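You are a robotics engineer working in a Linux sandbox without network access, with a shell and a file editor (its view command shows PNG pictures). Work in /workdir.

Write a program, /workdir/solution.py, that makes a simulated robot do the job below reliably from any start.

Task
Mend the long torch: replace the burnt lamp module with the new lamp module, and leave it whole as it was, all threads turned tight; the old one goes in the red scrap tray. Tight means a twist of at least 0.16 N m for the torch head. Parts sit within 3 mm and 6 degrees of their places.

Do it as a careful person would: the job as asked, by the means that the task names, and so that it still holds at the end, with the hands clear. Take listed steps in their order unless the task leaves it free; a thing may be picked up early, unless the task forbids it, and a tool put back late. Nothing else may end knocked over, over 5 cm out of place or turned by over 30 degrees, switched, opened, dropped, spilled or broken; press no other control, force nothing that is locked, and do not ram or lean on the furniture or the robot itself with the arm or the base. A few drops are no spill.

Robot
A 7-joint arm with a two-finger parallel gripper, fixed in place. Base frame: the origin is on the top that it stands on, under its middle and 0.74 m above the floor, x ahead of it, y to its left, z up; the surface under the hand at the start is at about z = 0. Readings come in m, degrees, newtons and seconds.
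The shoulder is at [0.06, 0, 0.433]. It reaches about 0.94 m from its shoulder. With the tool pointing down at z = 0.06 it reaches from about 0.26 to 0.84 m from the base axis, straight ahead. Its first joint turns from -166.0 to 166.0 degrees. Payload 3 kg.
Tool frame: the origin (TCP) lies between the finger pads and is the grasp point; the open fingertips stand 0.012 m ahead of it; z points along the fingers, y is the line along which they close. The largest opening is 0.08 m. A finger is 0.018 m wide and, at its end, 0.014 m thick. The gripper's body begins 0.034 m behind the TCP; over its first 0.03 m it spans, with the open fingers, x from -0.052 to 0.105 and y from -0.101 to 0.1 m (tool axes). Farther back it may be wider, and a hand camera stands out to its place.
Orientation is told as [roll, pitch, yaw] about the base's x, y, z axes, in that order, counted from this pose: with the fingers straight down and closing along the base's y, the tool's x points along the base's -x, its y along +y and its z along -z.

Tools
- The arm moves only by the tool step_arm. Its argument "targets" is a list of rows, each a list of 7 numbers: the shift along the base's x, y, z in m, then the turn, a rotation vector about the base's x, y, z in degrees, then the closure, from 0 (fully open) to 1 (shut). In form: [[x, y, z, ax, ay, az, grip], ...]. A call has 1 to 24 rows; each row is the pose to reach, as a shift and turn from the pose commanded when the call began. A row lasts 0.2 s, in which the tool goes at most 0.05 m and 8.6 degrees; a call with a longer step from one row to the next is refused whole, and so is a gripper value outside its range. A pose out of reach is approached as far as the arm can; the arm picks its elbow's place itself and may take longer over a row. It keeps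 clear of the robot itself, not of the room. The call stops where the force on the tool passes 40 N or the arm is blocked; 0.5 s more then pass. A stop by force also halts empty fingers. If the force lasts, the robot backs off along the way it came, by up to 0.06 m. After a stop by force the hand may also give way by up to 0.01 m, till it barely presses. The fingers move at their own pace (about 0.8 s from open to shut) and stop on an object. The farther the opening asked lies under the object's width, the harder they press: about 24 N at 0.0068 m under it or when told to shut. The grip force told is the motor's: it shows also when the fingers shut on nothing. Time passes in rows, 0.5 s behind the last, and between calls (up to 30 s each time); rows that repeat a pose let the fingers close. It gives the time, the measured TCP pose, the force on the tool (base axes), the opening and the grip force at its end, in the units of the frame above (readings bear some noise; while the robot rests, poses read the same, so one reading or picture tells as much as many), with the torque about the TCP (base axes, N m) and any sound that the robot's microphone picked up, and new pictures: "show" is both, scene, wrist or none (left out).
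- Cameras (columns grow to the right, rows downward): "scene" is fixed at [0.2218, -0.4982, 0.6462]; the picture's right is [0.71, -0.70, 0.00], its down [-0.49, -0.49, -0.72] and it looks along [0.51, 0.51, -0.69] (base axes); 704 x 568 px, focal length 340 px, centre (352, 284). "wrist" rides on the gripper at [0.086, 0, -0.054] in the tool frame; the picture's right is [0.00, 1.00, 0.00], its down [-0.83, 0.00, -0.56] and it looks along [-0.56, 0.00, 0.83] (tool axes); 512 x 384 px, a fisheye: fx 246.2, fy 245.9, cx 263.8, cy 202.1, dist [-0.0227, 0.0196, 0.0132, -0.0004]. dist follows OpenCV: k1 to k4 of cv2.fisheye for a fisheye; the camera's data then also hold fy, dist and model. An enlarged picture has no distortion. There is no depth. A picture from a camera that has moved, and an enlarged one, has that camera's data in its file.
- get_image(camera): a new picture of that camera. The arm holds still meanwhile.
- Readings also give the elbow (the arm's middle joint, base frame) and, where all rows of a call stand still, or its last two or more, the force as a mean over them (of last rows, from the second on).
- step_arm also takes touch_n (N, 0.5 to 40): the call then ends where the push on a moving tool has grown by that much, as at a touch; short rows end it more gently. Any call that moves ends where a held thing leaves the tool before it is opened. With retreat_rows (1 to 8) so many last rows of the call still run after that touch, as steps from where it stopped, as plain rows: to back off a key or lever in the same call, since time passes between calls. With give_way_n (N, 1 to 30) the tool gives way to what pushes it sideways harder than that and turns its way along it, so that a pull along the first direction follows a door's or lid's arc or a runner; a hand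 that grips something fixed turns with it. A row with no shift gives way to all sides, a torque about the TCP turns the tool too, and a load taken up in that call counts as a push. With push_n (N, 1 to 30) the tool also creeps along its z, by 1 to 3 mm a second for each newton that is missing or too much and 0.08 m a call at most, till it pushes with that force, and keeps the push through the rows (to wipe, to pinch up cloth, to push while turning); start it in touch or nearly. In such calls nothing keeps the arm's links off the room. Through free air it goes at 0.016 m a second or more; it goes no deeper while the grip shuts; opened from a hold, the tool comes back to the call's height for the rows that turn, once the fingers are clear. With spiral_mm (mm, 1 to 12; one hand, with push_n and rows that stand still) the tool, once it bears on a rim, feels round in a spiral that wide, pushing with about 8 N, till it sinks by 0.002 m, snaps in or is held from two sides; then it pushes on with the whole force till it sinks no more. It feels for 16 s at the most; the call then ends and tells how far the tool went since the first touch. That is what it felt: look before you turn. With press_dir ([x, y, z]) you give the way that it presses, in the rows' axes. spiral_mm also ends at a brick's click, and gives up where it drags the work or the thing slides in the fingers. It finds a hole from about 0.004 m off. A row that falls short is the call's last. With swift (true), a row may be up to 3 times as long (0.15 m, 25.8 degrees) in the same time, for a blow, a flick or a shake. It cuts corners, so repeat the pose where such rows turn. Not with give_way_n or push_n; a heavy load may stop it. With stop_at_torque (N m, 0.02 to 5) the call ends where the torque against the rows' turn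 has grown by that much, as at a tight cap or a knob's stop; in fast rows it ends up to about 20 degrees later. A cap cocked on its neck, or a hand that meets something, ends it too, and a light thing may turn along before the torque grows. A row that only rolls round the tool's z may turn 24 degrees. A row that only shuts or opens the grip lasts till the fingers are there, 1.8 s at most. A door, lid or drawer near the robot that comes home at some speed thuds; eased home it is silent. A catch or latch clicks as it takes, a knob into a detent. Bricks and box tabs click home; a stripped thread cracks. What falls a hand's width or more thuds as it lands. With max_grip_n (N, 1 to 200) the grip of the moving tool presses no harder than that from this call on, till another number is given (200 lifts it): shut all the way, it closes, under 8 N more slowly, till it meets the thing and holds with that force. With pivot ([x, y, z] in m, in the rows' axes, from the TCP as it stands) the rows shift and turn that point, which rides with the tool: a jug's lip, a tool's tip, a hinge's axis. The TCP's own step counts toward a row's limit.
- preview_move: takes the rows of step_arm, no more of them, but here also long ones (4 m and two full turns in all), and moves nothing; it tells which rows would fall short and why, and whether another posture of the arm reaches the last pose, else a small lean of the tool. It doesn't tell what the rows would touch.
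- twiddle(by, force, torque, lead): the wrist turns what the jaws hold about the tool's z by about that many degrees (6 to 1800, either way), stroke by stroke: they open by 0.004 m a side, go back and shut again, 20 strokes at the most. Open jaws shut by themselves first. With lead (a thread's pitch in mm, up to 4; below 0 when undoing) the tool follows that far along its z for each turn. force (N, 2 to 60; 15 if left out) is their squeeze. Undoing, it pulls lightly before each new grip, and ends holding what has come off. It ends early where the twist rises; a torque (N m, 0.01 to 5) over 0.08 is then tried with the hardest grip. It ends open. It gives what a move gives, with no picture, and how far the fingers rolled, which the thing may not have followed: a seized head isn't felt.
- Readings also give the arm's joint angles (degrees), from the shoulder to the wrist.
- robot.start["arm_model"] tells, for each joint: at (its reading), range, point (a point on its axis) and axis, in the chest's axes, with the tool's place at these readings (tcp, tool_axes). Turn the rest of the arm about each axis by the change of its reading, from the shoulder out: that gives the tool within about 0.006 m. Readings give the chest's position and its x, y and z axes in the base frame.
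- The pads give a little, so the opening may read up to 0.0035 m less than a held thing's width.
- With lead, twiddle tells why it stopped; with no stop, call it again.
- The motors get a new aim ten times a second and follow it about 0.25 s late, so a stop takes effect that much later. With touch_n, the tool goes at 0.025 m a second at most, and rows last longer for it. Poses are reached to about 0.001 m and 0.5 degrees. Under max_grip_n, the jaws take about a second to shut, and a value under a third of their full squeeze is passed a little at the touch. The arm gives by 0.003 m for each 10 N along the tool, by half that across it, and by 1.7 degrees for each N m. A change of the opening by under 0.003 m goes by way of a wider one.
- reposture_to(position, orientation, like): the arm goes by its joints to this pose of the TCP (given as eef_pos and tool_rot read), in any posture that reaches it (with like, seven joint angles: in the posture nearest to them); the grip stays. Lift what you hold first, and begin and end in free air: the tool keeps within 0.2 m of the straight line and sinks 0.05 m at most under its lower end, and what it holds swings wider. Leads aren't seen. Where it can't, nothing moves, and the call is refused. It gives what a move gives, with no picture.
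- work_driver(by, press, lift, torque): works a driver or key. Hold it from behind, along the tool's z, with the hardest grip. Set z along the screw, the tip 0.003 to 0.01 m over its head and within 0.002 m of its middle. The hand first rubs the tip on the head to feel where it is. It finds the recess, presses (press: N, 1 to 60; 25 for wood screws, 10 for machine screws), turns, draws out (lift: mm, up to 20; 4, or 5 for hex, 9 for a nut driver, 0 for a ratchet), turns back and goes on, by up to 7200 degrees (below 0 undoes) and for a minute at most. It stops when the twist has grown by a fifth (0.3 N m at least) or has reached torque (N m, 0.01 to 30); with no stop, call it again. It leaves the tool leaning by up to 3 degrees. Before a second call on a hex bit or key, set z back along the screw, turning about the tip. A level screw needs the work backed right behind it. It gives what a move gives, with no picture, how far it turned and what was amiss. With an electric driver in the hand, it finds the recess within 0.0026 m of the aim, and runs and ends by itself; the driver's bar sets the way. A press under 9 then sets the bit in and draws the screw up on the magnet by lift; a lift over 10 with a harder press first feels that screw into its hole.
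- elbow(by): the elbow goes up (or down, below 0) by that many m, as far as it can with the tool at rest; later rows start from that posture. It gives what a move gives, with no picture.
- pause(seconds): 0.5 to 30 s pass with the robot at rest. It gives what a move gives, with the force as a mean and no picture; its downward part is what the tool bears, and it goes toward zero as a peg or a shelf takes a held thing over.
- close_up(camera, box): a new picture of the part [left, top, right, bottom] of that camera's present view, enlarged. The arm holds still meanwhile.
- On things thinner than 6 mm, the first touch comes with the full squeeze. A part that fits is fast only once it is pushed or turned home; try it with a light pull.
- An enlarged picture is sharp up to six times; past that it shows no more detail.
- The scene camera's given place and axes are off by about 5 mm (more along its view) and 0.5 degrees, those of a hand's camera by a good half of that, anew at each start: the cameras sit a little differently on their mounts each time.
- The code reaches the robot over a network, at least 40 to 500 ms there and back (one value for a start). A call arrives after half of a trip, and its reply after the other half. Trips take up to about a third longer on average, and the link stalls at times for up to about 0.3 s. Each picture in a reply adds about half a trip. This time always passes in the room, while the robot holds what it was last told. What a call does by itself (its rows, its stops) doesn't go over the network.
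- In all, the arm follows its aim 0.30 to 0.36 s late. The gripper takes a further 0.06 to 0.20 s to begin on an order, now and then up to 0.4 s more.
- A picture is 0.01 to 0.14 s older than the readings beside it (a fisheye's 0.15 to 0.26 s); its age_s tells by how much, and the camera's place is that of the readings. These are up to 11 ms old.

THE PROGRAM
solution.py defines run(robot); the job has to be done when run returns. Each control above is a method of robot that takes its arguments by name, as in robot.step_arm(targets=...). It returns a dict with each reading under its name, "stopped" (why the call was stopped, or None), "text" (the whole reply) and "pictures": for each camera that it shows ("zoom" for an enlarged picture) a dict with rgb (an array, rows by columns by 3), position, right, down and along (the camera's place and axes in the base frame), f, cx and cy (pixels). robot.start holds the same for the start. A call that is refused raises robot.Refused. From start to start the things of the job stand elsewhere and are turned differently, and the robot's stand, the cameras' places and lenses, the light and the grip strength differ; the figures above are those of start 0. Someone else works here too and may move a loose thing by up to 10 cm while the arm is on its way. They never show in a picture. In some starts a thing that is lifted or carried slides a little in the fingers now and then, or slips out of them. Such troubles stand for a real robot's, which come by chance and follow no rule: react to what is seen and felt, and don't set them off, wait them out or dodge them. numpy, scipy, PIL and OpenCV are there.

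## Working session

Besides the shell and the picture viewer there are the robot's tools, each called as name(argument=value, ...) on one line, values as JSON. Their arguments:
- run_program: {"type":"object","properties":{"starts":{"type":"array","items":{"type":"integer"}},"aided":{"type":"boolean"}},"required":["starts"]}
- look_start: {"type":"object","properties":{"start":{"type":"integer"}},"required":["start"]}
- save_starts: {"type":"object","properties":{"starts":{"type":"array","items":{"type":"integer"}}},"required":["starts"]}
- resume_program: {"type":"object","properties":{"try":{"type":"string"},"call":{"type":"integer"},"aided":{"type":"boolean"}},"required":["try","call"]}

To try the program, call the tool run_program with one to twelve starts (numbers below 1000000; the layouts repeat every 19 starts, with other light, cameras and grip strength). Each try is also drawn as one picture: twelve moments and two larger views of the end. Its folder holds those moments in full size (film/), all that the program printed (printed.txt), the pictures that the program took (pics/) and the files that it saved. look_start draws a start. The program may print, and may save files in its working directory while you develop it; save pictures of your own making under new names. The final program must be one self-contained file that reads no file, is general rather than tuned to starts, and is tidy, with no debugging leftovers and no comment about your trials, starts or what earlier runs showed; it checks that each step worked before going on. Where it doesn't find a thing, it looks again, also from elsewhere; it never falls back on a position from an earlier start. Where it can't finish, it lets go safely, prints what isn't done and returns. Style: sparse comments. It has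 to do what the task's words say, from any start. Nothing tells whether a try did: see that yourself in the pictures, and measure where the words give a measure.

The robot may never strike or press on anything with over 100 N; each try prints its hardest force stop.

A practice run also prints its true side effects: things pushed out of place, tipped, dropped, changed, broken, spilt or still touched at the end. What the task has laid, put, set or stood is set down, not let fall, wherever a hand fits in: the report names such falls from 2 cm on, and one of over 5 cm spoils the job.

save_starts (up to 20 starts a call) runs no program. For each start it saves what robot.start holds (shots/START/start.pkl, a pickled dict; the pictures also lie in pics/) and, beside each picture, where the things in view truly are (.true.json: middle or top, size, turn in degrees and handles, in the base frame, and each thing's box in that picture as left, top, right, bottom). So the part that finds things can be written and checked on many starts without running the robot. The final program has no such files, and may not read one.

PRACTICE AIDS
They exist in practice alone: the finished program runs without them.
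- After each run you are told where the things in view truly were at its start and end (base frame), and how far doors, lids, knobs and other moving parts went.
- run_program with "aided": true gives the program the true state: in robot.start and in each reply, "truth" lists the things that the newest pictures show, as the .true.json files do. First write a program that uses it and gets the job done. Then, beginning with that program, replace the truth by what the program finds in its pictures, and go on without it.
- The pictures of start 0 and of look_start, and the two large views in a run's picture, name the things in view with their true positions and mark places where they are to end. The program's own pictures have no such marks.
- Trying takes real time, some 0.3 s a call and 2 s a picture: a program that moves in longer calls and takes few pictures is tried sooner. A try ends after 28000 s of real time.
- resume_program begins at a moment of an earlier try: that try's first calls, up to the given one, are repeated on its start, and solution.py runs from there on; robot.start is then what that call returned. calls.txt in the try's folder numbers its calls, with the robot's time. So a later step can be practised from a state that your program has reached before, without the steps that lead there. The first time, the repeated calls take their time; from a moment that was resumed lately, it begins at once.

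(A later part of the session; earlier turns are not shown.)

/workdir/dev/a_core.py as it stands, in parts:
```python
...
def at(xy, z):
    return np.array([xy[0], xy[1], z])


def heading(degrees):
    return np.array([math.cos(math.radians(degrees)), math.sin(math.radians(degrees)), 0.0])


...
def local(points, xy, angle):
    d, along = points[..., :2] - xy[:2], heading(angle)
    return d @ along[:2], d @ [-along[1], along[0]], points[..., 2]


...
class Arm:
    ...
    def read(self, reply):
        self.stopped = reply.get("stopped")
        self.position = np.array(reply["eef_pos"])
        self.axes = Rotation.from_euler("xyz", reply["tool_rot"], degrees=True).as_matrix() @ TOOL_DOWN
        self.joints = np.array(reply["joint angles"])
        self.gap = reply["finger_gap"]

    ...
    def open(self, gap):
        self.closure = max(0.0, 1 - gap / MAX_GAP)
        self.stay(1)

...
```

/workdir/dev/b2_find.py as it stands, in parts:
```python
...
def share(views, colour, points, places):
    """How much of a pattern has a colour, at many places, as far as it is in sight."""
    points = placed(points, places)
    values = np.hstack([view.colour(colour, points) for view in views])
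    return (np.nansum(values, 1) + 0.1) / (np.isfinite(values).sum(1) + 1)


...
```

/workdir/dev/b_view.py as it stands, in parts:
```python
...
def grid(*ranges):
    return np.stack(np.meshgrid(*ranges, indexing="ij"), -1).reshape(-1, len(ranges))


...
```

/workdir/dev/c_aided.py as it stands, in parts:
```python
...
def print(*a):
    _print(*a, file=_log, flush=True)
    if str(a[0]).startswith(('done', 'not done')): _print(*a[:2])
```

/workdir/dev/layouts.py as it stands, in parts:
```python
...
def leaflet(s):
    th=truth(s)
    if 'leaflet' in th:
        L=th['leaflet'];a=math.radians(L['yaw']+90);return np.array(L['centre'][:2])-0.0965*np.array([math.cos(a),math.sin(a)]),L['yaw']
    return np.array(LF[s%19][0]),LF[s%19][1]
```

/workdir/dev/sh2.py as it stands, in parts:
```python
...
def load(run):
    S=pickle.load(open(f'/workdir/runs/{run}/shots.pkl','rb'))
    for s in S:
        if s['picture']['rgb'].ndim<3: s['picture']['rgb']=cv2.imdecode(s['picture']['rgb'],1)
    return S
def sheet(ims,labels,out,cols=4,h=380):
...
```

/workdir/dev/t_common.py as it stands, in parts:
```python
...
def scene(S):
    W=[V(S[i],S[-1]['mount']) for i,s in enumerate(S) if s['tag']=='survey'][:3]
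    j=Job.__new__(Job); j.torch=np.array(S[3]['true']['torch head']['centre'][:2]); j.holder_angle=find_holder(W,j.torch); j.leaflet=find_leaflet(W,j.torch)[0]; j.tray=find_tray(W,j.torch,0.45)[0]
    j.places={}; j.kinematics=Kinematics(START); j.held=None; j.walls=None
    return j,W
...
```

```bash
cd /workdir/dev; cat b2_find.py
```

```text
# ---------------------------------------------------------------- finding things

def ramp(values, low, high):
    return np.clip((values - low) / (high - low), 0, 1).astype(np.float32)


def circle(radius, z, count=12):
    return np.array([radius * heading(angle) + z * UP for angle in np.arange(count) * 360 / count])


def rectangle(length, width, z):
    shares = np.linspace(-0.5, 0.5, 7)
    sides = np.vstack([grid(shares, (-0.5, 0.5)), grid((-0.5, 0.5), shares[1:-1])])
    return np.c_[sides * [length, width], np.full(len(sides), z)]


def placed(points, places):
    """Points of a pattern at many places, each given as x, y and a turn."""
    angle = np.radians(places[:, 2:])
    x, y, z = points.T
    return np.stack([places[:, :1] + x * np.cos(angle) - y * np.sin(angle),
                     places[:, 1:2] + x * np.sin(angle) + y * np.cos(angle), z + 0 * angle], -1)


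def share(views, colour, points, places):
    """How much of a pattern has a colour, at many places, as far as it is in sight."""
    points = placed(points, places)
    values = np.hstack([view.colour(colour, points) for view in views])
    return (np.nansum(values, 1) + 0.1) / (np.isfinite(values).sum(1) + 1)


def peaks(candidates, values, apart, count):
    found, values = [], values.copy()
    while len(found) < count and values.max() > 0:
        found.append((candidates[values.argmax()], float(values.max())))
        values[np.linalg.norm(candidates[:, :2] - found[-1][0][:2], axis=1) < apart] = 0
    return found


def around(xy, reach, step, *more):
    offsets = np.arange(-(reach // step), reach // step + 1) * step
    return grid(xy[0] + offsets, xy[1] + offsets, *more)


def on_table(places):
    """Which places lie in the part of the table that the arm can work on."""
    xy = places[:, :2]
    return (np.linalg.norm(xy, axis=1) < 0.88) & (ROBOT_STAND(np.c_[xy, np.zeros(len(xy))]) > 0.01)


def torch_candidates(views):
    """Places with an olive column over a dark foot, the likeliest first."""
    shaft = grid([0], [0], np.linspace(0.055, 0.15, 8))
    foot, ground = circle(0.026, 0.015, 8), circle(0.085, 0, 8)

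    def score(places):
        return sum(share([view], "olive", shaft, places) ** 0.5 * share([view], "dark", foot, places)
                   * (1 - share([view], "dark", ground, places)) for view in views)

    places = around((0, 0), 0.88, 0.007, [0])
    places = places[on_table(places)]
    return [(place[:2], value) for place, value in peaks(places, scores(score, places), 0.05, 4)]


def find_holder(views, torch):
    """The direction of the holder's long side."""
    places = grid(torch[:1], torch[1:], np.arange(0, 180, 2))
    inside, beyond = rectangle(0.11, 0.06, 0.008), rectangle(0.13, 0.081, 0.008)
    values = share(views, "dark", inside, places) - share(views, "dark", beyond, places)
    return places[values.argmax(), 2]


def find_leaflet(views, torch):
    """The middle of the leaflet's lower edge and that edge's direction, with a score."""
    def face(across, rise):
        return grid(across, rise) @ [[1, 0, 0], [0, LEAFLET_RUN, LEAFLET_HEIGHT]]

    def contrast(places, margin):
        half, rises = LEAFLET_WIDTH / 2, np.linspace(0.05, 0.5, 6)
        across, lowest = np.linspace(margin - half, half - margin, 14), margin / LEAFLET_HEIGHT
        borders = [(face(across, [lowest]), grid(across, [-margin], [0]), 2)]
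        borders += [(face([side * (half - margin)], rises), face([side * (half + margin)], rises), 0.5)
                    for side in (-1, 1)]
        return sum(weight * (share(views, "pale", inside, places) - share(views, "pale", beyond, places))
                   for inside, beyond, weight in borders) / 3

    places = np.vstack([np.c_[placed(grid(np.arange(-0.24, 0.25, 0.03), np.arange(0.06, 0.3, 0.012), [0]),
                                     np.array([[*torch, turn]]))[0, :, :2], np.full(17 * 20, turn)]
                        for turn in range(0, 360, 5)])
    place = places[scores(lambda p: contrast(p, 0.018), places).argmax()]
    for margin in (0.012, 0.005):
        place, value = climb(lambda p: contrast(p, margin), place, [margin, margin, 200 * margin], 2)
    return (place[:2], place[2]), value


def find_tray(views, near, reach):
    """The tray's middle and direction, with a score."""
    length, width, height = TRAY_SIZE

    def contrast(places, margin):
        inside, beyond = (np.vstack([rectangle(length + grown, width + grown, z) for z in (0.002, height)])
                          for grown in (-2 * margin, 2 * margin))
        return share(views, "red", inside, places) - share(views, "red", beyond, places)

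    places = around(near, reach, 0.012, [0])
    redness = scores(lambda p: share(views, "red", circle(0.032, height), p), places) * on_table(places)
    best = (near, 0.0), 0.0
    for place, _ in peaks(places, redness, 0.08, 3):
        turned = around(place, 0.031, 0.006, np.arange(0, 180, 10))
        place = turned[contrast(turned, 0.007).argmax()]
        for margin in (0.006, 0.003):
            place, value = climb(lambda p: contrast(p, margin), place, [margin, margin, 800 * margin], 2)
        if value > best[1]:
            best = (place[:2], place[2]), value
    return best


def fit(part, views, states, moves, tolerance):
    """The best of some states (middle and axis), refined by the allowed moves; with its score."""
    def score(states):
        return likeness(part, views, states[:, :3], unit(states[:, 3:]), tolerance)

    state = states[scores(score, states).argmax()]
    while True:
        tolerance /= 2.5
        amounts, value = climb(lambda a: score(state + a @ moves), np.zeros(len(moves)), [2 * tolerance] * len(moves), 2)
        state = state + amounts @ moves
        if tolerance < 0.0002:
            return Pose(state[:3], unit(state[3:])), value


def shifts(*directions):
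    return np.c_[directions, np.zeros((len(directions), 3))]


def fit_nearby(part, views, pose, reach):
    """A part's pose, if it has only been shifted and turned on its floor."""
    moves = np.vstack([np.eye(6)[:2], np.r_[np.zeros(3), 50 * np.cross(UP, pose.axis)]])
    states = around(pose.centre, reach, 0.002, pose.centre[2:], *pose.axis[:, None])
    return fit(part, views, states, moves[:2 if abs(pose.axis[2]) == 1 else 3], 0.001)


def resting_states(part, xy, floors, tilt, reach):
    """The states of a plain cylinder that rests near a place at a tilt."""
    cos, sin = heading(tilt)[:2]
    turn = 180 if tilt == 90 else 360
    angles = np.linspace(0, turn, max(1, round(turn / 15 * sin)), endpoint=False)
    return np.vstack([around(xy, reach, 0.2 * part.radius, np.array(floors) + extent(part, cos),
                             *(sin * heading(angle) + cos * UP)[:, None]) for angle in angles])


def best_state(part, views, states):
    values = scores(lambda s: likeness(part.plain, views, s[:, :3], s[:, 3:], 0.1 * part.radius), states)
    return states[values.argmax()], values.max()


def fit_free(part, views, states):
    """The pose of a part's plain outline, which does not tell its top from its foot."""
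    state, _ = best_state(part, views, states)
    aside = unit(np.cross(state[3:], [0.3, 0.9, 0.1]))
    swings = np.c_[np.zeros((2, 3)), np.array([aside, np.cross(state[3:], aside)]) / part.radius]
    return fit(part.plain, views, state[None], np.vstack([np.eye(6)[:3], swings]), 0.1 * part.radius)


def end_marks(part, views, pose):
    """How clearly the rings on a part's end faces show where a pose would have them."""
    side = unit(np.cross(pose.axis, [0.3, 0.9, 0.1]))
    ring = circle(1, 0, 48)[None, :, :2] @ [side, np.cross(pose.axis, side)]
    total, weights = 0.0, 0.01
    for view in views:
        for radius, height in part.rings:
            middle = pose.centre + (height - part.height / 2) * pose.axis
            facing = unit(view.origin - middle) @ pose.axis * np.sign(height - part.height / 2)
            if radius < part.radius and facing > 0:
                spread = view.spread(0.0003, middle)
                clearness = view.follows(middle + radius * ring, np.cross(pose.axis, ring), spread).mean()
                total, weights = total + facing ** 2 * (clearness - 0.25), weights + facing ** 2
    return total / weights


def has_colour(part, views, pose):
    """Whether the side of a part that faces the cameras looks as it should."""
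    if part.colour is None:
        return True
    values = []
    for view in views:
        sight = view.origin - pose.centre
        side = pose.centre + part.radius * unit(sight - sight @ pose.axis * pose.axis)
        values.append(view.colour(part.colour, side + np.linspace(-0.3, 0.3, 7)[None, :, None] * part.height * pose.axis))
    values = np.hstack(values)
    return not np.isfinite(values).any() or np.nanmean(values) > 0.3


def settled(part, pose):
    """A pose without the small errors of a part that rests squarely on a known floor."""
    if abs(pose.axis[2]) > 0.99:
        axis = np.sign(pose.axis[2]) * UP
    elif abs(pose.axis[2]) < 0.1:
        axis = unit(pose.axis * [1, 1, 0])
    else:
        return pose
    lowest = pose.centre[2] - extent(part, axis[2])
    floor = min((0.0, TRAY_FLOOR, part.seat), key=lambda z: abs(z - lowest))
    return Pose(pose.centre + (floor - lowest if abs(floor - lowest) < 0.003 else 0) * UP, axis)


def fit_bezel(view, centre, reach):
    sight = unit(centre - view.origin)
    aside = unit(np.cross(sight, UP))
    states = around(centre, reach, 0.002, centre[2] + np.array([-0.004, 0, 0.004]), [0], [0], [1])
    return fit(BEZEL, [view], states, shifts(aside, np.cross(aside, sight), 3 * sight), 0.001)


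def fit_held(part, view, pose):
    """A held part can only slide between the pads and swing about the line that joins them."""
    x, y, z = view.tool[1].T
    sight = unit(pose.centre - view.origin - (pose.centre - view.origin) @ y * y)
    swing = np.cross(y, pose.axis)
    moves = np.vstack([shifts(np.cross(y, sight), 2 * sight), np.r_[np.zeros(3), 50 * swing]])
    tries = grid(np.arange(-0.009, 0.0091, 0.0015), np.arange(-0.006, 0.0181, 0.0015), np.arange(-0.6, 0.61, 0.1))
    states = np.r_[pose.centre, pose.axis] + tries @ np.vstack([shifts(x, z), np.r_[np.zeros(3), swing]])
    return fit(part, [view], states, moves, 0.0008)


def calibrate(views, sightings, mount, torch):
    """The hand camera's true mount and the torch's place, from the bezel's places in the camera's frame."""
    def errors(x):
        found = [(x[:6] - mount) / ([0.003] * 3 + [0.005] * 3)]
        for view, there in zip(views, sightings):
            view.place(x[:6])
            error = (at(x[6:], BEZEL.seat + BEZEL.height / 2) - view.origin) @ view.axes - there
            found.append((error - 0.7 * (error @ unit(there)) * unit(there)) / 0.0002)
        return np.concatenate(found)

    result = least_squares(errors, np.r_[mount, torch], x_scale=0.001, loss="soft_l1", f_scale=2)
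    return result.x[:6], result.x[6:]


class TableMap:
    """Where the table shows something other than bare wood."""
    STEP = 0.003

    def __init__(self, views, middle, reach, obstacles):
        self.places, self.obstacles = around(middle, reach, self.STEP, [0.008]), obstacles
        side = round(len(self.places) ** 0.5)
        points = self.places.reshape(side, side, 3)
        self.layers = np.array([self.oddness(view, points, obstacles) for view in views])

    @staticmethod
    def oddness(view, points, obstacles):
        coarse = points[::3, ::3]
        sight = (view.origin - coarse) / (view.origin[2] - coarse[..., 2:])
        rays = coarse + np.arange(0, min(0.26, view.origin[2]), 0.02)[:, None, None, None] * sight
        room = np.min([distance(rays).min(0) for distance in obstacles], 0).astype(np.float32)
        room = np.pad(cv2.resize(room, None, fx=3, fy=3), (0, 1), "edge")[1:len(points) + 1, 1:len(points) + 1]
        foreign = view.colour("red", points) + view.colour("pale", points)
        seen = np.isfinite(foreign) & (room > 0.008)
        smooth = blur(view.rgb, 0.4 * TableMap.STEP * view.pixels_per_metre(points.mean((0, 1))))
        image = 60 * np.log(view.sample(smooth, view.project(points)) / 6 + 1)
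        weights = seen[..., None] * np.ones(3, np.float32)
        filled = np.where(weights, image, blur(image * weights, 12) / (blur(weights, 12) + 1e-6))
        red, green, blue = np.moveaxis(image - cv2.medianBlur(filled.astype(np.uint8), 31) - 0.5, -1, 0) / 60
        odd = np.sqrt(green ** 2 + 9 * (red - green) ** 2 + 9 * (green - blue) ** 2)
        return np.where(seen, np.maximum(odd, 0.5 * foreign), np.nan)

    def bare(self, xy, radius):
        near = np.linalg.norm(self.places[:, :2] - xy, axis=1) < radius
        odd = np.fmin.reduce(self.layers).ravel()[near]
        return np.isfinite(odd).mean() > 0.5 and (odd > 0.4).sum() * self.STEP ** 2 < 0.016 ** 2

    def things(self, radius):
        """The places that look most like a thing of this size."""
        seen = np.isfinite(self.layers)
        spread = 0.6 * radius / self.STEP
        odd = np.array([blur(np.nan_to_num(np.minimum(layer, 0.8)), spread) for layer in self.layers])
        standing_out = odd - 0.7 * np.array([blur(layer, 3 * spread) for layer in odd])
        values = ((standing_out * seen).sum(0) / (seen.sum(0) + 0.5)).ravel() * on_table(self.places)
        return [place[:2] for place, _ in peaks(self.places, values, 2.5 * radius, 10)]


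def guesses(part, views, table, tray):
    """The places on the table or in the tray at which a part may be, the likeliest first."""
    found = []
    for xy, reach in [(tray, 0.05 - part.radius), *((xy, 0.6 * part.radius + 0.005) for xy in table.things(part.radius))]:
        seeing = [view for view in views if view.sees(at(xy, 0.015), table.obstacles)]
        if seeing:
            states = np.vstack([resting_states(part, xy, [0.002], tilt, reach) for tilt in (0, 90)])
            found.append(best_state(part, seeing, states))
    return [state[:2] for state, _ in sorted(found, key=lambda guess: -guess[1])]


class Eyes:
    """The hand camera."""

    def __init__(self, robot, arm):
        self.robot, self.arm = robot, arm
        self.lens = robot.start["pictures"]["wrist"]
        given = View(self.lens)
        self.mount = np.r_[(given.origin - arm.position) @ arm.axes,
                           Rotation.from_matrix(arm.axes.T @ given.axes).as_rotvec()]

    def view(self, picture):
        return View(picture, (self.arm.position, self.arm.axes), self.mount)

    def wide(self):
        return self.view(self.robot.get_image(camera="wrist")["pictures"]["wrist"])

    def zoom(self, point, reach):
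        whole = self.view(self.lens)
        half = max(43, reach * whole.pixels_per_metre(point))
        middle, limit = whole.project(point), np.array(whole.rgb.shape[1::-1]) - 1
        low, high = np.clip(middle - half, 0, limit).astype(int), np.clip(middle + half, 0, limit).astype(int)
        if (high - low).min() < half:
            return self.wide()
        return self.view(self.robot.close_up(camera="wrist", box=[*low.tolist(), *high.tolist()])["pictures"]["zoom"])

    def locate(self, part, pose, reach=0.012):
        """A part's exact pose, if it is still about where it was."""
        views = [self.zoom(pose.centre, max(part.radius, part.height / 2) + reach + 0.01)]
        seen, value = fit_nearby(part, views, pose, reach)
        return seen if value > GOOD_FIT and (part is OLD_LAMP or has_colour(part, views, seen)) else None

    def in_hand(self, part, grip):
        """A held part's pose in the tool frame, given the one it last had."""
        position, axes = self.arm.position, self.arm.axes
        if abs(grip.axis[1]) > 0.5:
            return grip
        pose = Pose(position + axes @ grip.centre, axes @ grip.axis)
        seen, value = fit_held(part, self.zoom(pose.centre + 0.004 * axes[:, 2], part.radius + 0.024), pose)
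        return Pose((seen.centre - position) @ axes, seen.axis @ axes) if value > GOOD_FIT else grip
```

```bash
cd /workdir/dev; head -c 28000 d_job.py
```

```text
# ---------------------------------------------------------------- the job

class Dropped(Exception):
    pass


@dataclass
class Approach:
    """A tool pose, and the direction from which it is reached."""
    point: np.ndarray
    yaw: float
    lean: float = 0.0
    slanted: bool = False

    def __post_init__(self):
        self.axes = tool_axes(self.yaw, self.lean)
        self.back = -self.axes[:, 2] if self.slanted else UP


LEANS = (0, 10, -10, 20, -18, 30, -25)
LEAN_LIMITS = (-25, 45)
TURNS = sorted(range(-105, 200, 5), key=lambda turn: abs(turn - 30))


class Job:
    def __init__(self, robot):
        self.robot = robot
        self.arm = Arm(robot)
        self.kinematics = self.arm.kinematics
        self.eyes = Eyes(robot, self.arm)
        self.torch = self.holder_angle = self.leaflet = self.tray = self.table = None
        self.places = {}
        self.held = self.grip = None
        self.way_out = UP
        self.to_do = ["taking the torch apart", "scrapping the burnt lamp module",
                      "putting the torch together with the new lamp module", "tightening the torch head"]

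    # ------------------------------------------------------------ moving about

    def obstacles(self, without=None):
        if self.leaflet is None:
            return [lambda p: p[..., 2] - LEAFLET_HEIGHT - 0.005]
        found = [ROBOT_STAND, leaflet_wedge(*self.leaflet),
                 column(self.torch, 0.015, 0, 0.102), column(self.torch, 0.024, 0.102, NECK.seat),
                 column(self.torch, 0.021, NECK.seat, NECK.seat + NECK.height),
                 block(self.torch, self.holder_angle, 0.058, 0.058, 0.042),
                 block(self.torch, self.holder_angle, 0.118, 0.069, 0.010)]
        if self.tray:
            found.append(tray_walls(*self.tray))
        return found + [cylinder(pose, part.radius, part.height + 0.008)
                        for part, pose in self.places.items() if part is not without]

    def outline(self):
        """Points of the hand and its load, in the tool frame."""
        load = [rims(self.held, self.grip)] if self.held else []
        return np.vstack([HAND_POINTS, finger_points(self.arm.gap), *load])

    def radial(self, point):
        return bearing(point[:2] - self.kinematics.shoulder[:2])

    def within_reach(self, xy, near, far):
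        shoulder = self.kinematics.shoulder[:2]
        return shoulder + unit(xy[:2] - shoulder) * np.clip(np.linalg.norm(xy[:2] - shoulder), near, far)

    def postures(self, xy, leans):
        return [(self.radial(xy) + turn, lean) for lean in leans for turn in TURNS]

    def plan(self, target, postures, gap, without=None, wanted=0.02, least=0.002):
        """The first posture (yaw, lean) that leaves room, else the roomiest; target gives the TCP's place for each."""
        obstacles, fingers = self.obstacles(without), finger_points(gap)
        steps = np.array([0, 0.015, 0.03, 0.045, 0.06, 0.08, 0.1, 0.14, 0.2])[:, None, None]
        best, best_room = None, least
        for yaw, lean in postures:
            for slanted in (False, True)[:2 if lean else 1]:
                way = Approach(target(yaw, lean), yaw, lean, slanted)
                path = way.point + steps * way.back
                tips = path + fingers @ way.axes.T
                room = clearance(tips, obstacles) + 0.004 if tips[..., 2].min() > 0.001 else 0
                room = wanted if room > 0.012 else room
                if room <= best_room:
                    continue
                hand = path + HAND_POINTS @ way.axes.T
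                room = min(room, hand[..., 2].min() + 0.012, clearance(hand, obstacles))
                if room <= best_room or hand[..., 2].min() < 0.005:
                    continue
                joints = self.kinematics.solve(way.point, way.axes)
                if joints is None or self.kinematics.wrist_clearance(joints, obstacles) < 0.01:
                    continue
                if self.kinematics.solve(way.point + 0.14 * way.back, way.axes) is None:
                    continue
                if room >= wanted:
                    return way
                best, best_room = way, room + 0.0005
        return best

    def travel(self, way, distance=0.0):
        """Goes over everything in the way to the given distance short of an approach's pose."""
        arm, obstacles, outline = self.arm, self.obstacles(), self.outline()
        goal = way.point + distance * way.back
        for height in np.arange(0.07, 0.46, 0.02):
            start = arm.aim + self.way_out * max(0, min(height - arm.aim[2], 0.14 * self.way_out[2])) / self.way_out[2]
            end = goal + way.back * max(0, min(height - goal[2], (0.14 - distance) * way.back[2])) / way.back[2]
            rise, fall = at(start, max(height, start[2])), at(end, max(height, end[2]))
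            first = self.kinematics.solve(rise, arm.aim_axes, arm.joints)
            last = self.kinematics.solve(fall, way.axes)
            if first is None or last is None:
                continue
            poses = [self.kinematics.forward(q) for q in np.linspace(first, last, 24)]
            swept = np.array([tcp + outline @ axes.T for tcp, axes, _, _ in poses])
            if min(clearance(swept, obstacles), swept[..., 2].min()) > 0.018:
                break
        else:
            raise Failure("there is no clear way for the arm")
        for point in (start, rise):
            if np.linalg.norm(point - arm.aim) > 0.001:
                self.expect(arm.line(point, settle=0))
        if not arm.repose(fall, way.axes, last):
            self.expect(not arm.stopped)
            for tcp, axes, _, _ in poses[3::4]:
                self.expect(arm.line(tcp, axes, settle=0))
        self.way_out = way.back
        if np.linalg.norm(end - arm.aim) > 0.001 and way.slanted:
            self.expect(arm.line(end, settle=0))
        self.expect(arm.line(goal, settle=2))

    def expect(self, arrived=True):
        if self.held and (self.arm.gap < 0.01 or "left the tool" in (self.arm.stopped or "")):
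            raise Dropped
        if not arrived:
            raise Failure(f"the arm did not get where it should ({self.arm.stopped})")

    def touch(self, position, step=0.002, force=3.0):
        """Creeps toward a position; tells whether something was met."""
        met = not self.arm.line(position, step=step, settle=0, touch_n=force)
        self.expect()
        return met

    # ------------------------------------------------------------ looking about

    def look_round(self, xy, look, height=LOOKOUT, turns=(-60, 45, 150)):
        """Looks from three sides, from above a place or as near to it as is safe."""
        offset = xy[:2] - self.torch
        xy = self.within_reach(self.torch + unit(offset) * min(np.linalg.norm(offset), 0.2), 0.26, 0.72)
        if wrap(bearing(self.arm.aim_axes[:, 1]) - 90 - self.radial(xy), 45) > 45:
            turns = turns[::-1]
        seen = []
        for turn in turns:
            self.travel(Approach(at(xy, height), self.radial(xy) + turn))
            seen.append(look())
        return seen

    def find_torch(self):
        views = [View(self.robot.start["pictures"]["scene"]), self.eyes.view(self.eyes.lens)]
        sweep = [0.55 * heading(angle)[:2] for angle in (0, 40, -40, 80, -80, 120, -120)]
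        for xy in [xy for xy, _ in torch_candidates(views)[:2]] + sweep:
            lookout = self.within_reach(xy - 0.06 * heading(self.radial(xy))[:2], 0.3, 0.47)
            self.travel(Approach(at(lookout, LOOKOUT + 0.02), self.radial(xy)))
            views.append(self.eyes.wide())
            for guess, _ in torch_candidates(views):
                top = at(guess, BEZEL.seat + BEZEL.height / 2)
                bezel, value = fit_nearby(BEZEL, [self.eyes.zoom(top, 0.075)], Pose(top, UP), 0.045)
                if value > GOOD_FIT:
                    return bezel.centre[:2]
        raise Failure("the torch was not found")

    def sight_bezel(self):
        """A view of the torch head's bezel, and the bezel's place in the camera's frame if it shows there."""
        top = at(self.torch, BEZEL.seat + BEZEL.height / 2)
        view = self.eyes.zoom(top, 0.042)
        bezel, value = fit_bezel(view, top, 0.016)
        return view, (bezel.centre - view.origin) @ view.axes if value > GOOD_FIT else None

    def calibrate(self, sightings, nominal):
        good = [(view, there) for view, there in sightings if there is not None]
        if len(good) < max(3, len(sightings) - 1):
            raise Failure("the torch head was not seen well enough")
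        self.eyes.mount, self.torch = calibrate(*zip(*good), nominal, self.torch)

    def survey(self):
        self.torch, nominal = self.find_torch(), self.eyes.mount
        views, sightings = zip(*self.look_round(self.torch, lambda: (self.eyes.wide(), self.sight_bezel())))
        self.calibrate(sightings, nominal)
        for view in views:
            view.place(self.eyes.mount)
        self.holder_angle = find_holder(views, self.torch)
        self.leaflet = find_leaflet(views, self.torch)[0]
        self.places = {part: self.seated(part) for part in (OLD_LAMP, REFLECTOR, HEAD)}
        self.calibrate([*sightings, *self.look_round(self.torch, self.sight_bezel, 0.215, (-75, 45, 165))], nominal)
        self.find_tray(views, self.torch)
        self.table = TableMap(views, self.torch, 0.42, self.obstacles())
        if not self.spot(NEW_LAMP, views, self.table):
            self.search(NEW_LAMP, self.torch)

    def lookouts(self, xy):
        ring = [self.torch + 0.2 * heading(self.radial(self.torch) + turn)[:2] for turn in (0, 90, -90, 180)]
        return [xy[:2], self.torch, *ring]

    def find_tray(self, views, near):
        lookouts = self.lookouts(near)
        while True:
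            tray, value = find_tray(views, near, 0.45)
            if value > 0.4:
                self.tray = tray
                return
            if not lookouts:
                raise Failure("the scrap tray was not found")
            views = self.look_round(lookouts.pop(0), self.eyes.wide)

    def could_rest(self, part, pose):
        lowest = pose.centre[2] - extent(part, pose.axis[2])
        if self.on_torch(pose):
            return lowest > part.seat - 0.003
        return -0.004 < lowest < 0.014 and clearance(pose.centre, self.obstacles()) > 0.005

    def make_out(self, part, views, xy, floors):
        """The plain outline of a part that rests near a place, or None."""
        fits = [fit_free(part, views, resting_states(part, xy, floors, tilt, 0.012)) for tilt in (0, 20, 45, 70, 90)]
        fits = [(pose, value) for pose, value in fits if self.could_rest(part, pose) and has_colour(part, views, pose)]
        pose, value = max(fits, key=lambda found: found[1], default=(None, 0))
        return pose if value > GOOD_FIT else None

    def inspect(self, part, xy, floors=(0.0, 0.006)):
        """Notes how a part rests near a place; tells whether it is there."""
        point, obstacles = at(xy, floors[0] + part.radius), self.obstacles()
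        views = self.look_round(xy, lambda: self.eyes.zoom(point, part.height / 2 + 0.035), LOOKOUT - 0.02)
        views = [view for view in views if view.sees(point, obstacles)]
        pose = self.make_out(part, views, xy, floors) if len(views) > 1 else None
        if pose is None:
            return False
        if pose.tilt > 45 and part is not OLD_LAMP:
            self.places[part] = pose
            views += self.look_at_end(part, pose)
            pose, _ = fit_free(part, views, np.r_[pose.centre, pose.axis][None])
        both = (settled(part, Pose(pose.centre, sign * pose.axis)) for sign in (1, -1))
        self.places[part] = max(both, key=lambda either: end_marks(part, views, either))
        return True

    def look_at_end(self, part, pose):
        """A slanting view of one end of a lying part, if there is room for one."""
        postures = [(bearing(pose.axis) + end + aside, -10) for aside in (0, 25, -25) for end in (0, 180)]
        for height in (0.07, 0.12, 0.18):
            way = self.plan(lambda yaw, _: pose.centre + height * (UP - 0.4 * heading(yaw)), postures, self.arm.gap,
                            least=0.015)
            if way:
                self.travel(way)
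                return [self.eyes.zoom(pose.centre, part.height / 2 + 0.025)]
        return []

    def spot(self, part, views, table):
        """Inspects the likeliest places on the table; tells whether the part was found."""
        return any(self.inspect(part, xy) for xy in guesses(part, views, table, self.tray[0])[:3])

    def search(self, part, near):
        """Finds a part that is not where it was thought to be."""
        self.places.pop(part, None)
        floors = np.arange(part.seat, self.rim() + 0.005, 0.005)
        torch_open = self.rim() < HEAD.seat + HEAD.height
        for lookout in self.lookouts(near):
            if torch_open and np.linalg.norm(lookout - self.torch) < 0.05 and self.inspect(part, self.torch, floors):
                return
            views = self.look_round(lookout, self.eyes.wide)
            self.find_tray(views, self.tray[0])
            if self.spot(part, views, TableMap(views, lookout, 0.42, self.obstacles())):
                return
        raise Failure(f"the {part.name} was not found")

    # ------------------------------------------------------------ taking

    def seated(self, part):
        return Pose(at(self.torch, part.seat + part.height / 2), UP)

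    def on_torch(self, pose):
        return np.linalg.norm(pose.centre[:2] - self.torch) < 0.03 and pose.centre[2] > 0.1

    def rim(self):
        """The height of the torch with what is on it."""
        tops = [pose.centre[2] + part.height / 2 + 0.004 for part, pose in self.places.items() if self.on_torch(pose)]
        return max([NECK.seat + NECK.height, *tops])

    @staticmethod
    def grasp_point(part, pose, lean, endwise=False):
        dip = 0.012 * math.cos(math.radians(lean)) + 0.009 * math.sin(math.radians(abs(lean)))
        if abs(pose.axis[2]) > 0.7:
            upward = pose.axis * np.sign(pose.axis[2])
            return pose.centre + (part.grasp - part.height / 2) * upward + max(0.0, dip - 0.012) * UP
        point = pose.centre + (not endwise) * (min(part.grasp, part.height - 0.003) - part.height / 2) * pose.axis
        return at(point, max(point[2], pose.centre[2] - extent(part, pose.axis[2]) + dip + 0.003))

    @staticmethod
    def righting_postures(pose, low=LEAN_LIMITS[0], high=LEAN_LIMITS[1]):
        """The postures from which leaning the other way raises a lying part."""
        return [(bearing(pose.axis) + 180, low), (bearing(pose.axis), high)]

    def grasp_choices(self, part, pose):
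        """Sets of postures for a part, those from which it can be righted farthest first."""
        def across(turns):
            return [(bearing(pose.axis) + turn + end, lean) for turn in turns for lean in LEANS for end in (0, 180)]

        if pose.tilt > 170 and part is not OLD_LAMP:
            yield self.postures(pose.centre, LEAN_LIMITS), False
            yield self.postures(pose.centre, (-18, 38)), False
        if not 10 < pose.tilt < 170:
            yield self.postures(pose.centre, LEANS), False
            return
        if pose.tilt > 45 and part is not OLD_LAMP:
            yield self.righting_postures(pose), False
            yield self.righting_postures(pose, -18, 42), False
        yield across((0, 12, -12)), False
        if 60 < pose.tilt < 120:
            yield across((90, 78, 102)), True
        yield across((24, -24)), False

    def grasp(self, part, pose):
        """An approach and an opening for taking a part."""
        slack = 0.016 if part.radius < 0.015 else 0.024
        if pose.tilt == 0 and self.on_torch(pose):
            return Approach(self.grasp_point(part, pose, 0), self.radial(pose.centre) + 30), 2 * part.radius + slack
        for least, slack in ((0.006, slack), (0.001, 0.011)):
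            for postures, endwise in self.grasp_choices(part, pose):
                gap = slack + (part.height + 0.004 if endwise else 2 * part.radius)
                way = self.plan(lambda _, lean: self.grasp_point(part, pose, lean, endwise), postures, gap,
                                without=part, least=least)
                if way:
                    return way, min(gap, MAX_GAP)
        raise Failure(f"the hand does not fit round the {part.name}")

    def close_on(self, part, pose):
        """Shuts the jaws; tells whether the part is between them."""
        arm = self.arm
        arm.shut(40)
        axis = pose.axis @ arm.axes
        axis = unit(axis * ([0, 1, 0] if abs(axis[1]) > 0.7 else [1, 0, 1]))
        if abs(arm.gap - 2 * extent(part, axis[1])) > 0.005:
            return False
        self.held, self.grip = part, Pose((pose.centre - arm.position) @ arm.axes * [1, 0, 1], axis)
        self.places.pop(part, None)
        return True

    def take(self, part):
        arm = self.arm
        for _ in range(8):
            pose = self.places[part]
            if part is HEAD and self.on_torch(pose) and pose.centre[2] < self.seated(HEAD).centre[2] + 0.007:
                return self.unscrew()
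            way, gap = self.grasp(part, pose)
            self.travel(way, 0.06)
            arm.open(gap)
            seen = self.eyes.locate(part, pose)
            if seen is None:
                self.search(part, pose.centre)
                continue
            self.places[part] = seen
            if np.linalg.norm(seen.centre - pose.centre) > 0.004 or seen.axis @ pose.axis < 0.99:
                continue
            way.point = way.point + (seen.centre - pose.centre) * [1, 1, 0]
            if not self.touch(way.point + 0.003 * way.back, 0.004) and arm.exactly(way.point, way.axes):
                if self.close_on(part, seen):
                    self.expect(arm.line(way.point + 0.012 * UP, step=0.004, settle=0))
                    self.expect(arm.line(arm.aim + 0.028 * way.back, step=0.01, settle=0))
                    return
                arm.open(gap)
            self.expect(arm.line(way.point + 0.06 * way.back))
        raise Failure(f"the {part.name} could not be grasped")

    # ------------------------------------------------------------ putting

    def upright_lean(self):
        """The lean at which the held part stands upright."""
        return math.degrees(math.atan2(self.grip.axis[0], -self.grip.axis[2])) if abs(self.grip.axis[1]) < 0.5 else 0

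    def resting(self, xy, floor):
        """For plan: the TCP's place with the held part down on a floor."""
        def target(yaw, lean):
            axes = tool_axes(yaw, lean)
            return at(xy, floor + extent(self.held, (axes @ self.grip.axis)[2])) - axes @ self.grip.centre
        return target

    def let_go(self, slack):
        arm = self.arm
        pose = Pose(arm.position + arm.axes @ self.grip.centre, arm.axes @ self.grip.axis)
        arm.open(2 * extent(self.held, self.grip.axis[1]) + slack)
        self.held = None
        return pose

    def set_down(self, way, xy, floor):
        """Sets the held part down and sees how it has come to rest; tells whether the floor was as expected."""
        arm, part = self.arm, self.held
        self.grip = self.eyes.in_hand(part, self.grip)
        point = self.resting(xy, floor)(way.yaw, way.lean)
        met = self.touch(point + 0.008 * way.back, 0.005) or self.touch(at(arm.aim, point[2] - 0.012))
        if not met or arm.position[2] > point[2] + 0.008:
            self.expect(arm.line(point + 0.07 * way.back))
            return False
        pose = self.let_go(0.014)
        self.expect(arm.line(arm.aim + 0.06 * way.back, step=0.012, settle=2))
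        seen = self.eyes.locate(part, Pose(at(pose.centre, floor + part.height / 2), UP), 0.016)
        if seen and pose.tilt < 45:
            self.places[part] = seen
        elif not self.inspect(part, pose.centre):
            self.search(part, pose.centre)
        return True

    def free_spots(self):
        spots = np.vstack([at(self.torch, 0) + circle(radius, 0.01, 36) for radius in np.arange(0.11, 0.27, 0.025)])
        reach = np.linalg.norm(spots[:, :2] - self.kinematics.shoulder[:2], axis=1)
        room = np.min([distance(spots) for distance in self.obstacles()], 0)
        usable = (reach > 0.3) & (reach < 0.72) & (room > 0.05)
        spots, room = spots[usable, :2], room[usable]
        cost = np.linalg.norm(spots - self.torch, axis=1) + 2 * np.maximum(0, 0.08 - room)
        for xy in [self.tray[0]] + [pose.centre[:2] for pose in self.places.values() if not self.on_torch(pose)]:
            cost += 3 * np.maximum(0, 0.15 - np.linalg.norm(spots - xy, axis=1))
        return (xy for xy in spots[np.argsort(cost)] if self.table.bare(xy, 0.045))

    def leads_on(self, xy, yaw, lean):
        """Whether the held part, set down like this, stands or lies so that it can be righted next."""
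        part, axis = self.held, tool_axes(yaw, lean) @ self.grip.axis
        if abs(axis[2]) > 0.8:
            return True
        pose = Pose(at(xy, part.radius), unit(axis * [1, 1, 0]))
        return bool(self.plan(lambda _, lean: self.grasp_point(part, pose, lean), self.righting_postures(pose),
                              2 * part.radius + 0.024, least=0.015))

    def park(self):
        """Stands the held part on bare table; tells whether it is upright there."""
        part, taken = self.held, []
        self.expect(self.arm.stay(2))
        self.grip = self.eyes.in_hand(part, self.grip)
        for lean in np.clip(self.upright_lean(), *LEAN_LIMITS) * np.array([1, 0.85, 0.5]):
            for xy in self.free_spots():
                if len(taken) > 4 or any(np.linalg.norm(xy - other) < 0.07 for other in taken):
                    continue
                postures = (posture for posture in self.postures(xy, [lean])[::2] if self.leads_on(xy, *posture))
                way = self.plan(self.resting(xy, 0), postures, self.arm.gap + 0.024, least=0.016)
                if way:
                    self.travel(way, 0.07)
                    tray_there = share([self.eyes.wide()], "red", circle(0.04, 0.01), at(xy, 0)[None])[0] > 0.2
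                    if not tray_there and self.set_down(way, xy, 0):
                        return self.places[part].tilt == 0
                    taken.append(xy)
        raise Failure(f"there is no free place for the {part.name}")

    def in_tray(self, pose):
        along, across, z = local(pose.centre, *self.tray)
        return abs(along) < TRAY_SIZE[0] / 2 - 0.008 and abs(across) < TRAY_SIZE[1] / 2 - 0.008 and z < 0.025

    def scrap(self):
        """Sets the held part into the tray; tells whether it is there."""
        part = self.held
        for _ in range(5):
            xy = self.tray[0]
            leans = sorted(LEANS, key=lambda lean: abs(wrap(4 * (lean - self.upright_lean()))))
            way = self.plan(self.resting(xy, TRAY_FLOOR), self.postures(xy, leans), self.arm.gap + 0.014)
            if way is None:
                raise Failure("the hand does not fit into the scrap tray")
            self.travel(way, 0.09)
            self.find_tray([self.eyes.wide()], xy)
            if np.linalg.norm(self.tray[0] - xy) < 0.01:
                if np.linalg.norm(self.arm.aim - way.point) > 0.1:
                    self.travel(way, 0.09)
                if self.set_down(way, xy, TRAY_FLOOR):
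                    return self.in_tray(self.places[part])
        raise Failure(f"the {part.name} could not be set into the scrap tray")

    def over_seat(self, xy):
        yaw, lean = self.radial(self.torch) + 45, self.upright_lean()
        return Approach(self.resting(xy, self.held.seat)(yaw, lean), yaw, lean)

    def put_on_torch(self, below):
        """Sets the held part onto the one below it in the torch; tells whether it sits there."""
        arm, part = self.arm, self.held
        if abs(self.grip.axis[1]) > 0.5 or not -32 < self.upright_lean() < 40:
            self.park()
            return False
        depth = self.rim() - part.seat
        allowed = 0.007 if part is HEAD else 0.002
        for _ in range(3):
            self.travel(self.over_seat(self.torch), depth + 0.05)
            base = self.eyes.locate(below, self.seated(below), 0.005)
            if base is None and below is not NECK:
                self.park()
                self.search(below, self.torch)
                if not self.sits(below):
                    self.carry(below, self.put_on_torch, BELOW[below])
                return False
            if base and below is NECK:
                self.torch = base.centre[:2]
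            self.grip = self.eyes.in_hand(part, self.grip)
            way = self.over_seat(base.centre if part is REFLECTOR else self.torch)
            self.expect(arm.exactly(way.point + (depth + 0.003) * UP, way.axes))
            before = self.grip
            self.grip = self.eyes.in_hand(part, before)
            if np.linalg.norm(self.grip.centre - before.centre) > 0.001:
                continue
            self.touch(at(arm.aim, way.point[2] - 0.004))
            if arm.position[2] - way.point[2] > allowed:
                arm.stay(3, push_n=8, spiral_mm=4, press_dir=[0, 0, -1])
                self.expect()
            if arm.position[2] - way.point[2] < allowed:
                self.expect(arm.line(at(way.point, arm.position[2] + 0.0005), step=0.002))
                if part is HEAD:
                    return self.screw_on()
                self.let_go(0.018)
                self.expect(arm.line(arm.aim + 0.06 * UP, step=0.012, settle=2))
                seen = self.eyes.locate(part, self.seated(part), 0.005)
                if seen is None:
                    self.search(part, self.torch)
                else:
                    self.places[part] = seen
                return self.sits(part)
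            self.expect(arm.line(arm.aim + 0.03 * UP, step=0.01))
        self.park()
        return False

    def sits(self, part):
        pose = self.places[part]
        return pose.tilt == 0 and np.linalg.norm(pose.centre - self.seated(part).centre) < 0.0028

    def carry(self, part, deliver, *details):
        """Takes a part and delivers it, fetching it again if it slips or does not end as it should."""
        for _ in range(10):
            try:
                if part is OLD_LAMP and self.in_tray(self.places[part]) and not self.graspable(part):
                    return
                self.take(part)
                if deliver(*details):
                    return
            except Dropped:
                self.held = None
                near = self.arm.position
                self.arm.line(self.arm.aim + 0.05 * self.way_out)
                self.arm.open(MAX_GAP)
                self.search(part, near)
        raise Failure(f"the {part.name} could not be brought to its place")

    def graspable(self, part):
        try:
            return bool(self.grasp(part, self.places[part]))
        except Failure:
            return False

    # ------------------------------------------------------------ the thread

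    def over_head(self, turn):
        return Approach(at(self.torch, HEAD.seat + HEAD.grasp), self.radial(self.torch) + turn)

    def regrip_head(self, turn, height):
        arm, way = self.arm, self.over_head(turn)
        self.held = None
        arm.open(0.07)
        yaw = wrap(bearing(arm.aim_axes[:, 1]) - 90, self.radial(self.torch) + 45)
        if arm.aim_axes[2, 2] > -0.998:
            self.expect(arm.line(way.point + height * UP, tool_axes(yaw), settle=0))
        if abs(way.yaw - yaw) > 6:
            self.expect(arm.roll(way.yaw - yaw, pace=23))
        self.expect(arm.line(way.point + height * UP, way.axes, settle=0))
        if not self.close_on(HEAD, Pose(self.seated(HEAD).centre + height * UP, UP)):
            raise Failure("the torch head is not between the fingers")

    def unscrew(self):
        """Ends with the head lifted off; a h
```

```bash
cd /workdir/dev; tail -c +27950 d_job.py; ls /workdir/runs | tail -15; cat layouts.py; cat t_common.py; cat t_w.py
```

```text
elf):
        """Ends with the head lifted off; a head that is free weighs much less than the torch."""
        arm, way = self.arm, self.over_head(60)
        turned = (self.places[HEAD].centre[2] - self.seated(HEAD).centre[2]) / THREAD_PITCH * 360
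        self.travel(way, 0.05)
        arm.open(MAX_GAP)
        self.expect(arm.line(way.point, step=0.015, settle=0))
        while turned < 2.5 * THREAD_TURN:
            stroke = 232 if turned < THREAD_TURN else 150
            self.regrip_head(-95, min(turned, THREAD_TURN) / 360 * THREAD_PITCH)
            self.expect(arm.roll(stroke, pace=13))
            turned += stroke
            if turned < THREAD_TURN:
                continue
            home = arm.aim
            arm.line(home + 0.009 * UP, step=0.003)
            if arm.load() < 2.5 and arm.gap > HEAD.radius:
                self.expect(arm.line(home + 0.06 * UP, step=0.01, settle=0))
                return
            if arm.gap < HEAD.radius:
                raise Dropped
            self.touch(home, force=6)
        raise Failure("the torch head does not come off")

    def tighten(self):
        """Inches the head on; tells whether it has become tight."""
        for _ in range(12):
            twist = self.arm.twist()
            if twist > TIGHT_TORQUE:
                return True
            self.arm.roll(-3 if twist > 0.1 else -5)
        return False

    def screw_on(self):
        """Turns the head home; tells whether it is tight and at its height."""
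        arm, turned = self.arm, 0.0
        self.to_do = self.to_do[-1:]
        self.regrip_head(155, THREAD_TURN / 360 * THREAD_PITCH)
        while turned < 2 * THREAD_TURN:
            before, far = arm.axes, turned + 232 < THREAD_TURN - 100
            if turned < 300:
                arm.line(arm.aim - 0.001 * UP, settle=0)
            loose = arm.roll(-232 if far else -190, pace=13 if far else 6, stop_at_torque=0.12)
            turned += wrap(bearing(before[:, 1]) - bearing(arm.axes[:, 1]), 150)
            if not loose and self.tighten():
                self.let_go(0.03)
                self.expect(arm.line(arm.aim + 0.068 * UP, step=0.015, settle=2))
                view, there = self.sight_bezel()
                excess = 0.0 if there is None else (view.origin + view.axes @ there)[2] - BEZEL.seat - BEZEL.height / 2
                self.places[HEAD] = Pose(self.seated(HEAD).centre + max(0.0, excess) * UP, UP)
                return excess < 0.0018
            self.regrip_head(155, max(0, THREAD_TURN - turned) / 360 * THREAD_PITCH)
        raise Failure("the torch head does not get tight")

    # ------------------------------------------------------------ all of it

    def mend(self):
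        self.survey()
        self.carry(HEAD, self.park)
        self.carry(REFLECTOR, self.park)
        self.to_do.pop(0)
        self.carry(OLD_LAMP, self.scrap)
        self.to_do.pop(0)
        for part, below in BELOW.items():
            self.carry(part, self.put_on_torch, below)

    def withdraw(self):
        """Sets down whatever is held and takes the hand clear."""
        arm = self.arm
        if self.held and not (self.held is HEAD and np.linalg.norm(arm.position - self.over_head(0).point) < 0.008):
            try:
                self.park()
            except (Failure, Dropped):
                arm.line(at(arm.aim, 0.015), step=0.005, settle=0, touch_n=3)
        if arm.closure == 1:
            arm.open(arm.gap + 0.016)
        arm.line(arm.aim + 0.06 * self.way_out)
        arm.line(at(arm.aim, max(arm.aim[2], LOOKOUT)))


BELOW = {NEW_LAMP: NECK, REFLECTOR: NEW_LAMP, HEAD: REFLECTOR}


def run(robot):
    job = Job(robot)
    try:
        job.mend()
        print("The torch is mended.")
    except (Failure, robot.Refused) as failure:
        print(f"Stopped, because {failure}. Not done: {'; '.join(job.to_do)}.")
    job.withdraw()
011_start60
011_start61
011_start62
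012_start39
012_start42
012_start48
012_start50
012_start51
012_start60
012_start61
012_start62
012_start63
012_start64
012_start65
012_start66
import json,numpy as np,math
def truth(s):
    th={}
    for c in ['scene','wrist']:
        for t in json.load(open(f'/workdir/shots/{s%19}/pics/000_{c}.true.json'))['things']: th[t['name']]=t
    return th
LF={6:([.433,.475],0),11:([.597,-.08],-46.3),12:([.39,-.295],-92.3),8:([.371,-.237],-92.4),1:([.459,.422],-5),0:([.183,.407],4),3:([.495,.424],-1.4),17:([.33,.35],0)}
def leaflet(s):
    th=truth(s)
    if 'leaflet' in th:
        L=th['leaflet'];a=math.radians(L['yaw']+90);return np.array(L['centre'][:2])-0.0965*np.array([math.cos(a),math.sin(a)]),L['yaw']
    return np.array(LF[s%19][0]),LF[s%19][1]
import sys,glob,pickle,time,dataclasses
for f in ['a_core','b_view','b2_find','d_job']: exec(open(f'/workdir/dev/{f}.py').read())
sys.path.insert(0,'/workdir/dev'); from sh2 import sheet, load
NAMES = {HEAD: 'torch head', REFLECTOR: 'reflector', OLD_LAMP: 'burnt lamp module', NEW_LAMP: 'lamp module'}
def draw(view,part,pose,gain=1.0,im=None,col=(0,255,255)):
    if im is None: im=np.clip(255*(view.rgb/255)**0.7*gain,0,255).astype(np.uint8).copy()
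    p,t,w=contour(part,pose.centre[None],pose.axis[None],view.origin,40)
    for u,ww in zip(view.project(p)[0],w[0]):
        if ww>0: cv2.circle(im,(int(u[0]*16),int(u[1]*16)),16,col,-1,cv2.LINE_AA,4)
    return im
def V(s,mount=None): return View(s['picture'],s['tool'],s['mount'] if mount is None else mount)
START=pickle.load(open('/workdir/shots/0/start.pkl','rb'))
def scene(S):
    W=[V(S[i],S[-1]['mount']) for i,s in enumerate(S) if s['tag']=='survey'][:3]
    j=Job.__new__(Job); j.torch=np.array(S[3]['true']['torch head']['centre'][:2]); j.holder_angle=find_holder(W,j.torch); j.leaflet=find_leaflet(W,j.torch)[0]; j.tray=find_tray(W,j.torch,0.45)[0]
    j.places={}; j.kinematics=Kinematics(START); j.held=None; j.walls=None
    return j,W
def P(p): return None if p is None else f"{(p.centre*1000).round(1).tolist()} t{p.tilt:.0f} d{bearing(p.axis):.0f}"
exec(open('/workdir/dev/t_common.py').read())
ims=[];ls=[]
for run in sys.argv[1:]:
    S=load(run); j,W=scene(S); j.places={p:j.seated(p) for p in (OLD_LAMP,REFLECTOR,HEAD)}
    pl=around(j.torch,0.6,0.003,[0.0]); n=round(len(pl)**.5); pts=pl.reshape(n,n,3)
    acc=[];neu=[]
    for v in W:
        im=v.sample(v.rgb,v.project(pts),np.nan); ok=np.isfinite(v.colour('red',pts)); im[~ok]=np.nan; acc.append(im)
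        neu.append(v.colour('grey',pts) if 'grey' in v.colours else ok*0)
    m=np.nan_to_num(np.nanmedian(acc,0)); 
    g=np.nan_to_num(np.fmin.reduce(neu),nan=0.5)[...,None]*np.ones(3)*255
    for a in (m,g):
        a=a.copy(); ob=np.min([d(pts+[0,0,0.001]) for d in j.obstacles()],0); a[abs(ob)<0.002]=(0,255,255); a[abs(np.linalg.norm(pts[...,:2]-j.torch,axis=-1)-0.28)<0.002]=(255,0,255)
        ims.append(a[::-1,::-1]); ls.append(run[-2:])
sheet(ims,ls,'/workdir/v/s.png',4,400)
```

```bash
cd /workdir/dev; ls /workdir/runs | tr '\n' ' '; cat sh2.py; cat > t_wall.py <<'E'
exec(open('/workdir/dev/t_common.py').read())
def find_wall(views, leaflet):
    xy, angle = leaflet
    across = np.r_[np.linspace(-0.5, -0.25, 10), np.linspace(0.25, 0.5, 10)]
    def contrast(places, margin):
        return share(views, "grey", grid(across, [margin], [0]), places) - share(views, "grey", grid(across, [-margin], [0]), places)
    places = np.array([[*(xy + back * heading(angle + 90)[:2]), angle + turn] for back in np.arange(0.1, 0.4, 0.005) for turn in range(-14, 15, 1)])
    values = contrast(places, 0.008)+contrast(places,0.02)
    p=places[values.argmax()]
    return p, values.max()/2
for run in sys.argv[1:]:
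    S=load(run); j,W=scene(S)
    p,q=find_wall(W,j.leaflet)
    print(run, 'back %.3f turn %.0f q %.2f'%(local(at(p,0),*j.leaflet)[1], p[2]-j.leaflet[1], q), 'torch to wall %.3f'%-local(at(j.torch,0),p[:2],p[2])[1], 'wall dir %.0f holder %.0f'%(p[2],j.holder_angle))
E
python3 t_wall.py $(ls /workdir/runs | grep 012_)
```

```text
002_start9 003_start9 004_start9 005_start9 006_start9 007_start11 007_start9 008_start11 009_start13 009_start2 009_start23 009_start34 010_start38 010_start39 010_start41 010_start42 010_start43 010_start44 010_start45 010_start46 010_start48 010_start50 010_start51 010_start52 011_start39 011_start51 011_start60 011_start61 011_start62 012_start39 012_start42 012_start48 012_start50 012_start51 012_start60 012_start61 012_start62 012_start63 012_start64 012_start65 012_start66 import sys, pickle, cv2, numpy as np
sys.path.insert(0,'/workdir/dev')
def load(run):
    S=pickle.load(open(f'/workdir/runs/{run}/shots.pkl','rb'))
    for s in S:
        if s['picture']['rgb'].ndim<3: s['picture']['rgb']=cv2.imdecode(s['picture']['rgb'],1)
    return S
def sheet(ims,labels,out,cols=4,h=380):
    tiles=[]
    for im,l in zip(ims,labels):
        im=np.ascontiguousarray(np.clip(im,0,255).astype(np.uint8)); k=h/im.shape[0]
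        im=cv2.resize(im,None,fx=k,fy=k,interpolation=cv2.INTER_AREA if k<1 else cv2.INTER_CUBIC)
        cv2.putText(im,l,(4,16),0,0.5,(255,255,0),1); tiles.append(im)
    w=max(t.shape[1] for t in tiles); rows=-(-len(tiles)//cols)
    o=np.zeros((rows*h,cols*w,3),np.uint8)
    for i,t in enumerate(tiles): o[i//cols*h:i//cols*h+t.shape[0],i%cols*w:i%cols*w+t.shape[1]]=t[:h]
    cv2.imwrite(out,o[...,::-1])
if __name__=='__main__':
    ims=[];ls=[]
    for a in sys.argv[3:]:
        run,idx=a.split(':'); S=load(run)
        for i in idx.split(','): ims.append(S[int(i)]['picture']['rgb']); ls.append(f"{run[-7:]} #{i} {S[int(i)]['tag']} {ims[-1].shape[1]}")
    sheet(ims,ls,'/workdir/v/s.png',int(sys.argv[1]),int(sys.argv[2]))
012_start39 back 0.220 turn 4 q 0.50 torch to wall 0.361 wall dir 358 holder 0
012_start42 back 0.270 turn -5 q 0.31 torch to wall 0.369 wall dir 315 holder 136
012_start48 back 0.230 turn 4 q 0.44 torch to wall 0.375 wall dir 360 holder 178
012_start50 back 0.210 turn -2 q 0.46 torch to wall 0.341 wall dir 265 holder 92
012_start51 back 0.250 turn -1 q 0.37 torch to wall 0.378 wall dir 0 holder 2
012_start60 back 0.300 turn 5 q 0.36 torch to wall 0.393 wall dir 3 holder 176
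012_start61 back 0.275 turn -5 q 0.31 torch to wall 0.373 wall dir 315 holder 138
012_start62 back 0.220 turn 4 q 0.50 torch to wall 0.371 wall dir 45 holder 46
012_start63 back 0.220 turn 1 q 0.46 torch to wall 0.370 wall dir -0 holder 176
012_start64 back 0.270 turn -3 q 0.37 torch to wall 0.399 wall dir 319 holder 126
012_start65 back 0.225 turn 3 q 0.49 torch to wall 0.376 wall dir 270 holder 90
012_start66 back 0.225 turn -1 q 0.47 torch to wall 0.372 wall dir 0 holder 4
```

```bash
cd /workdir/dev; python3 - <<'E'
import cv2, numpy as np
from sh2 import sheet
ims=[cv2.imread(f'/workdir/shots/{s}/pics/000_scene.png')[...,::-1] for s in range(19)]
sheet(ims,[str(s) for s in range(19)],'/workdir/v/s.png',5,290)
E
```

```text
(no output)
```

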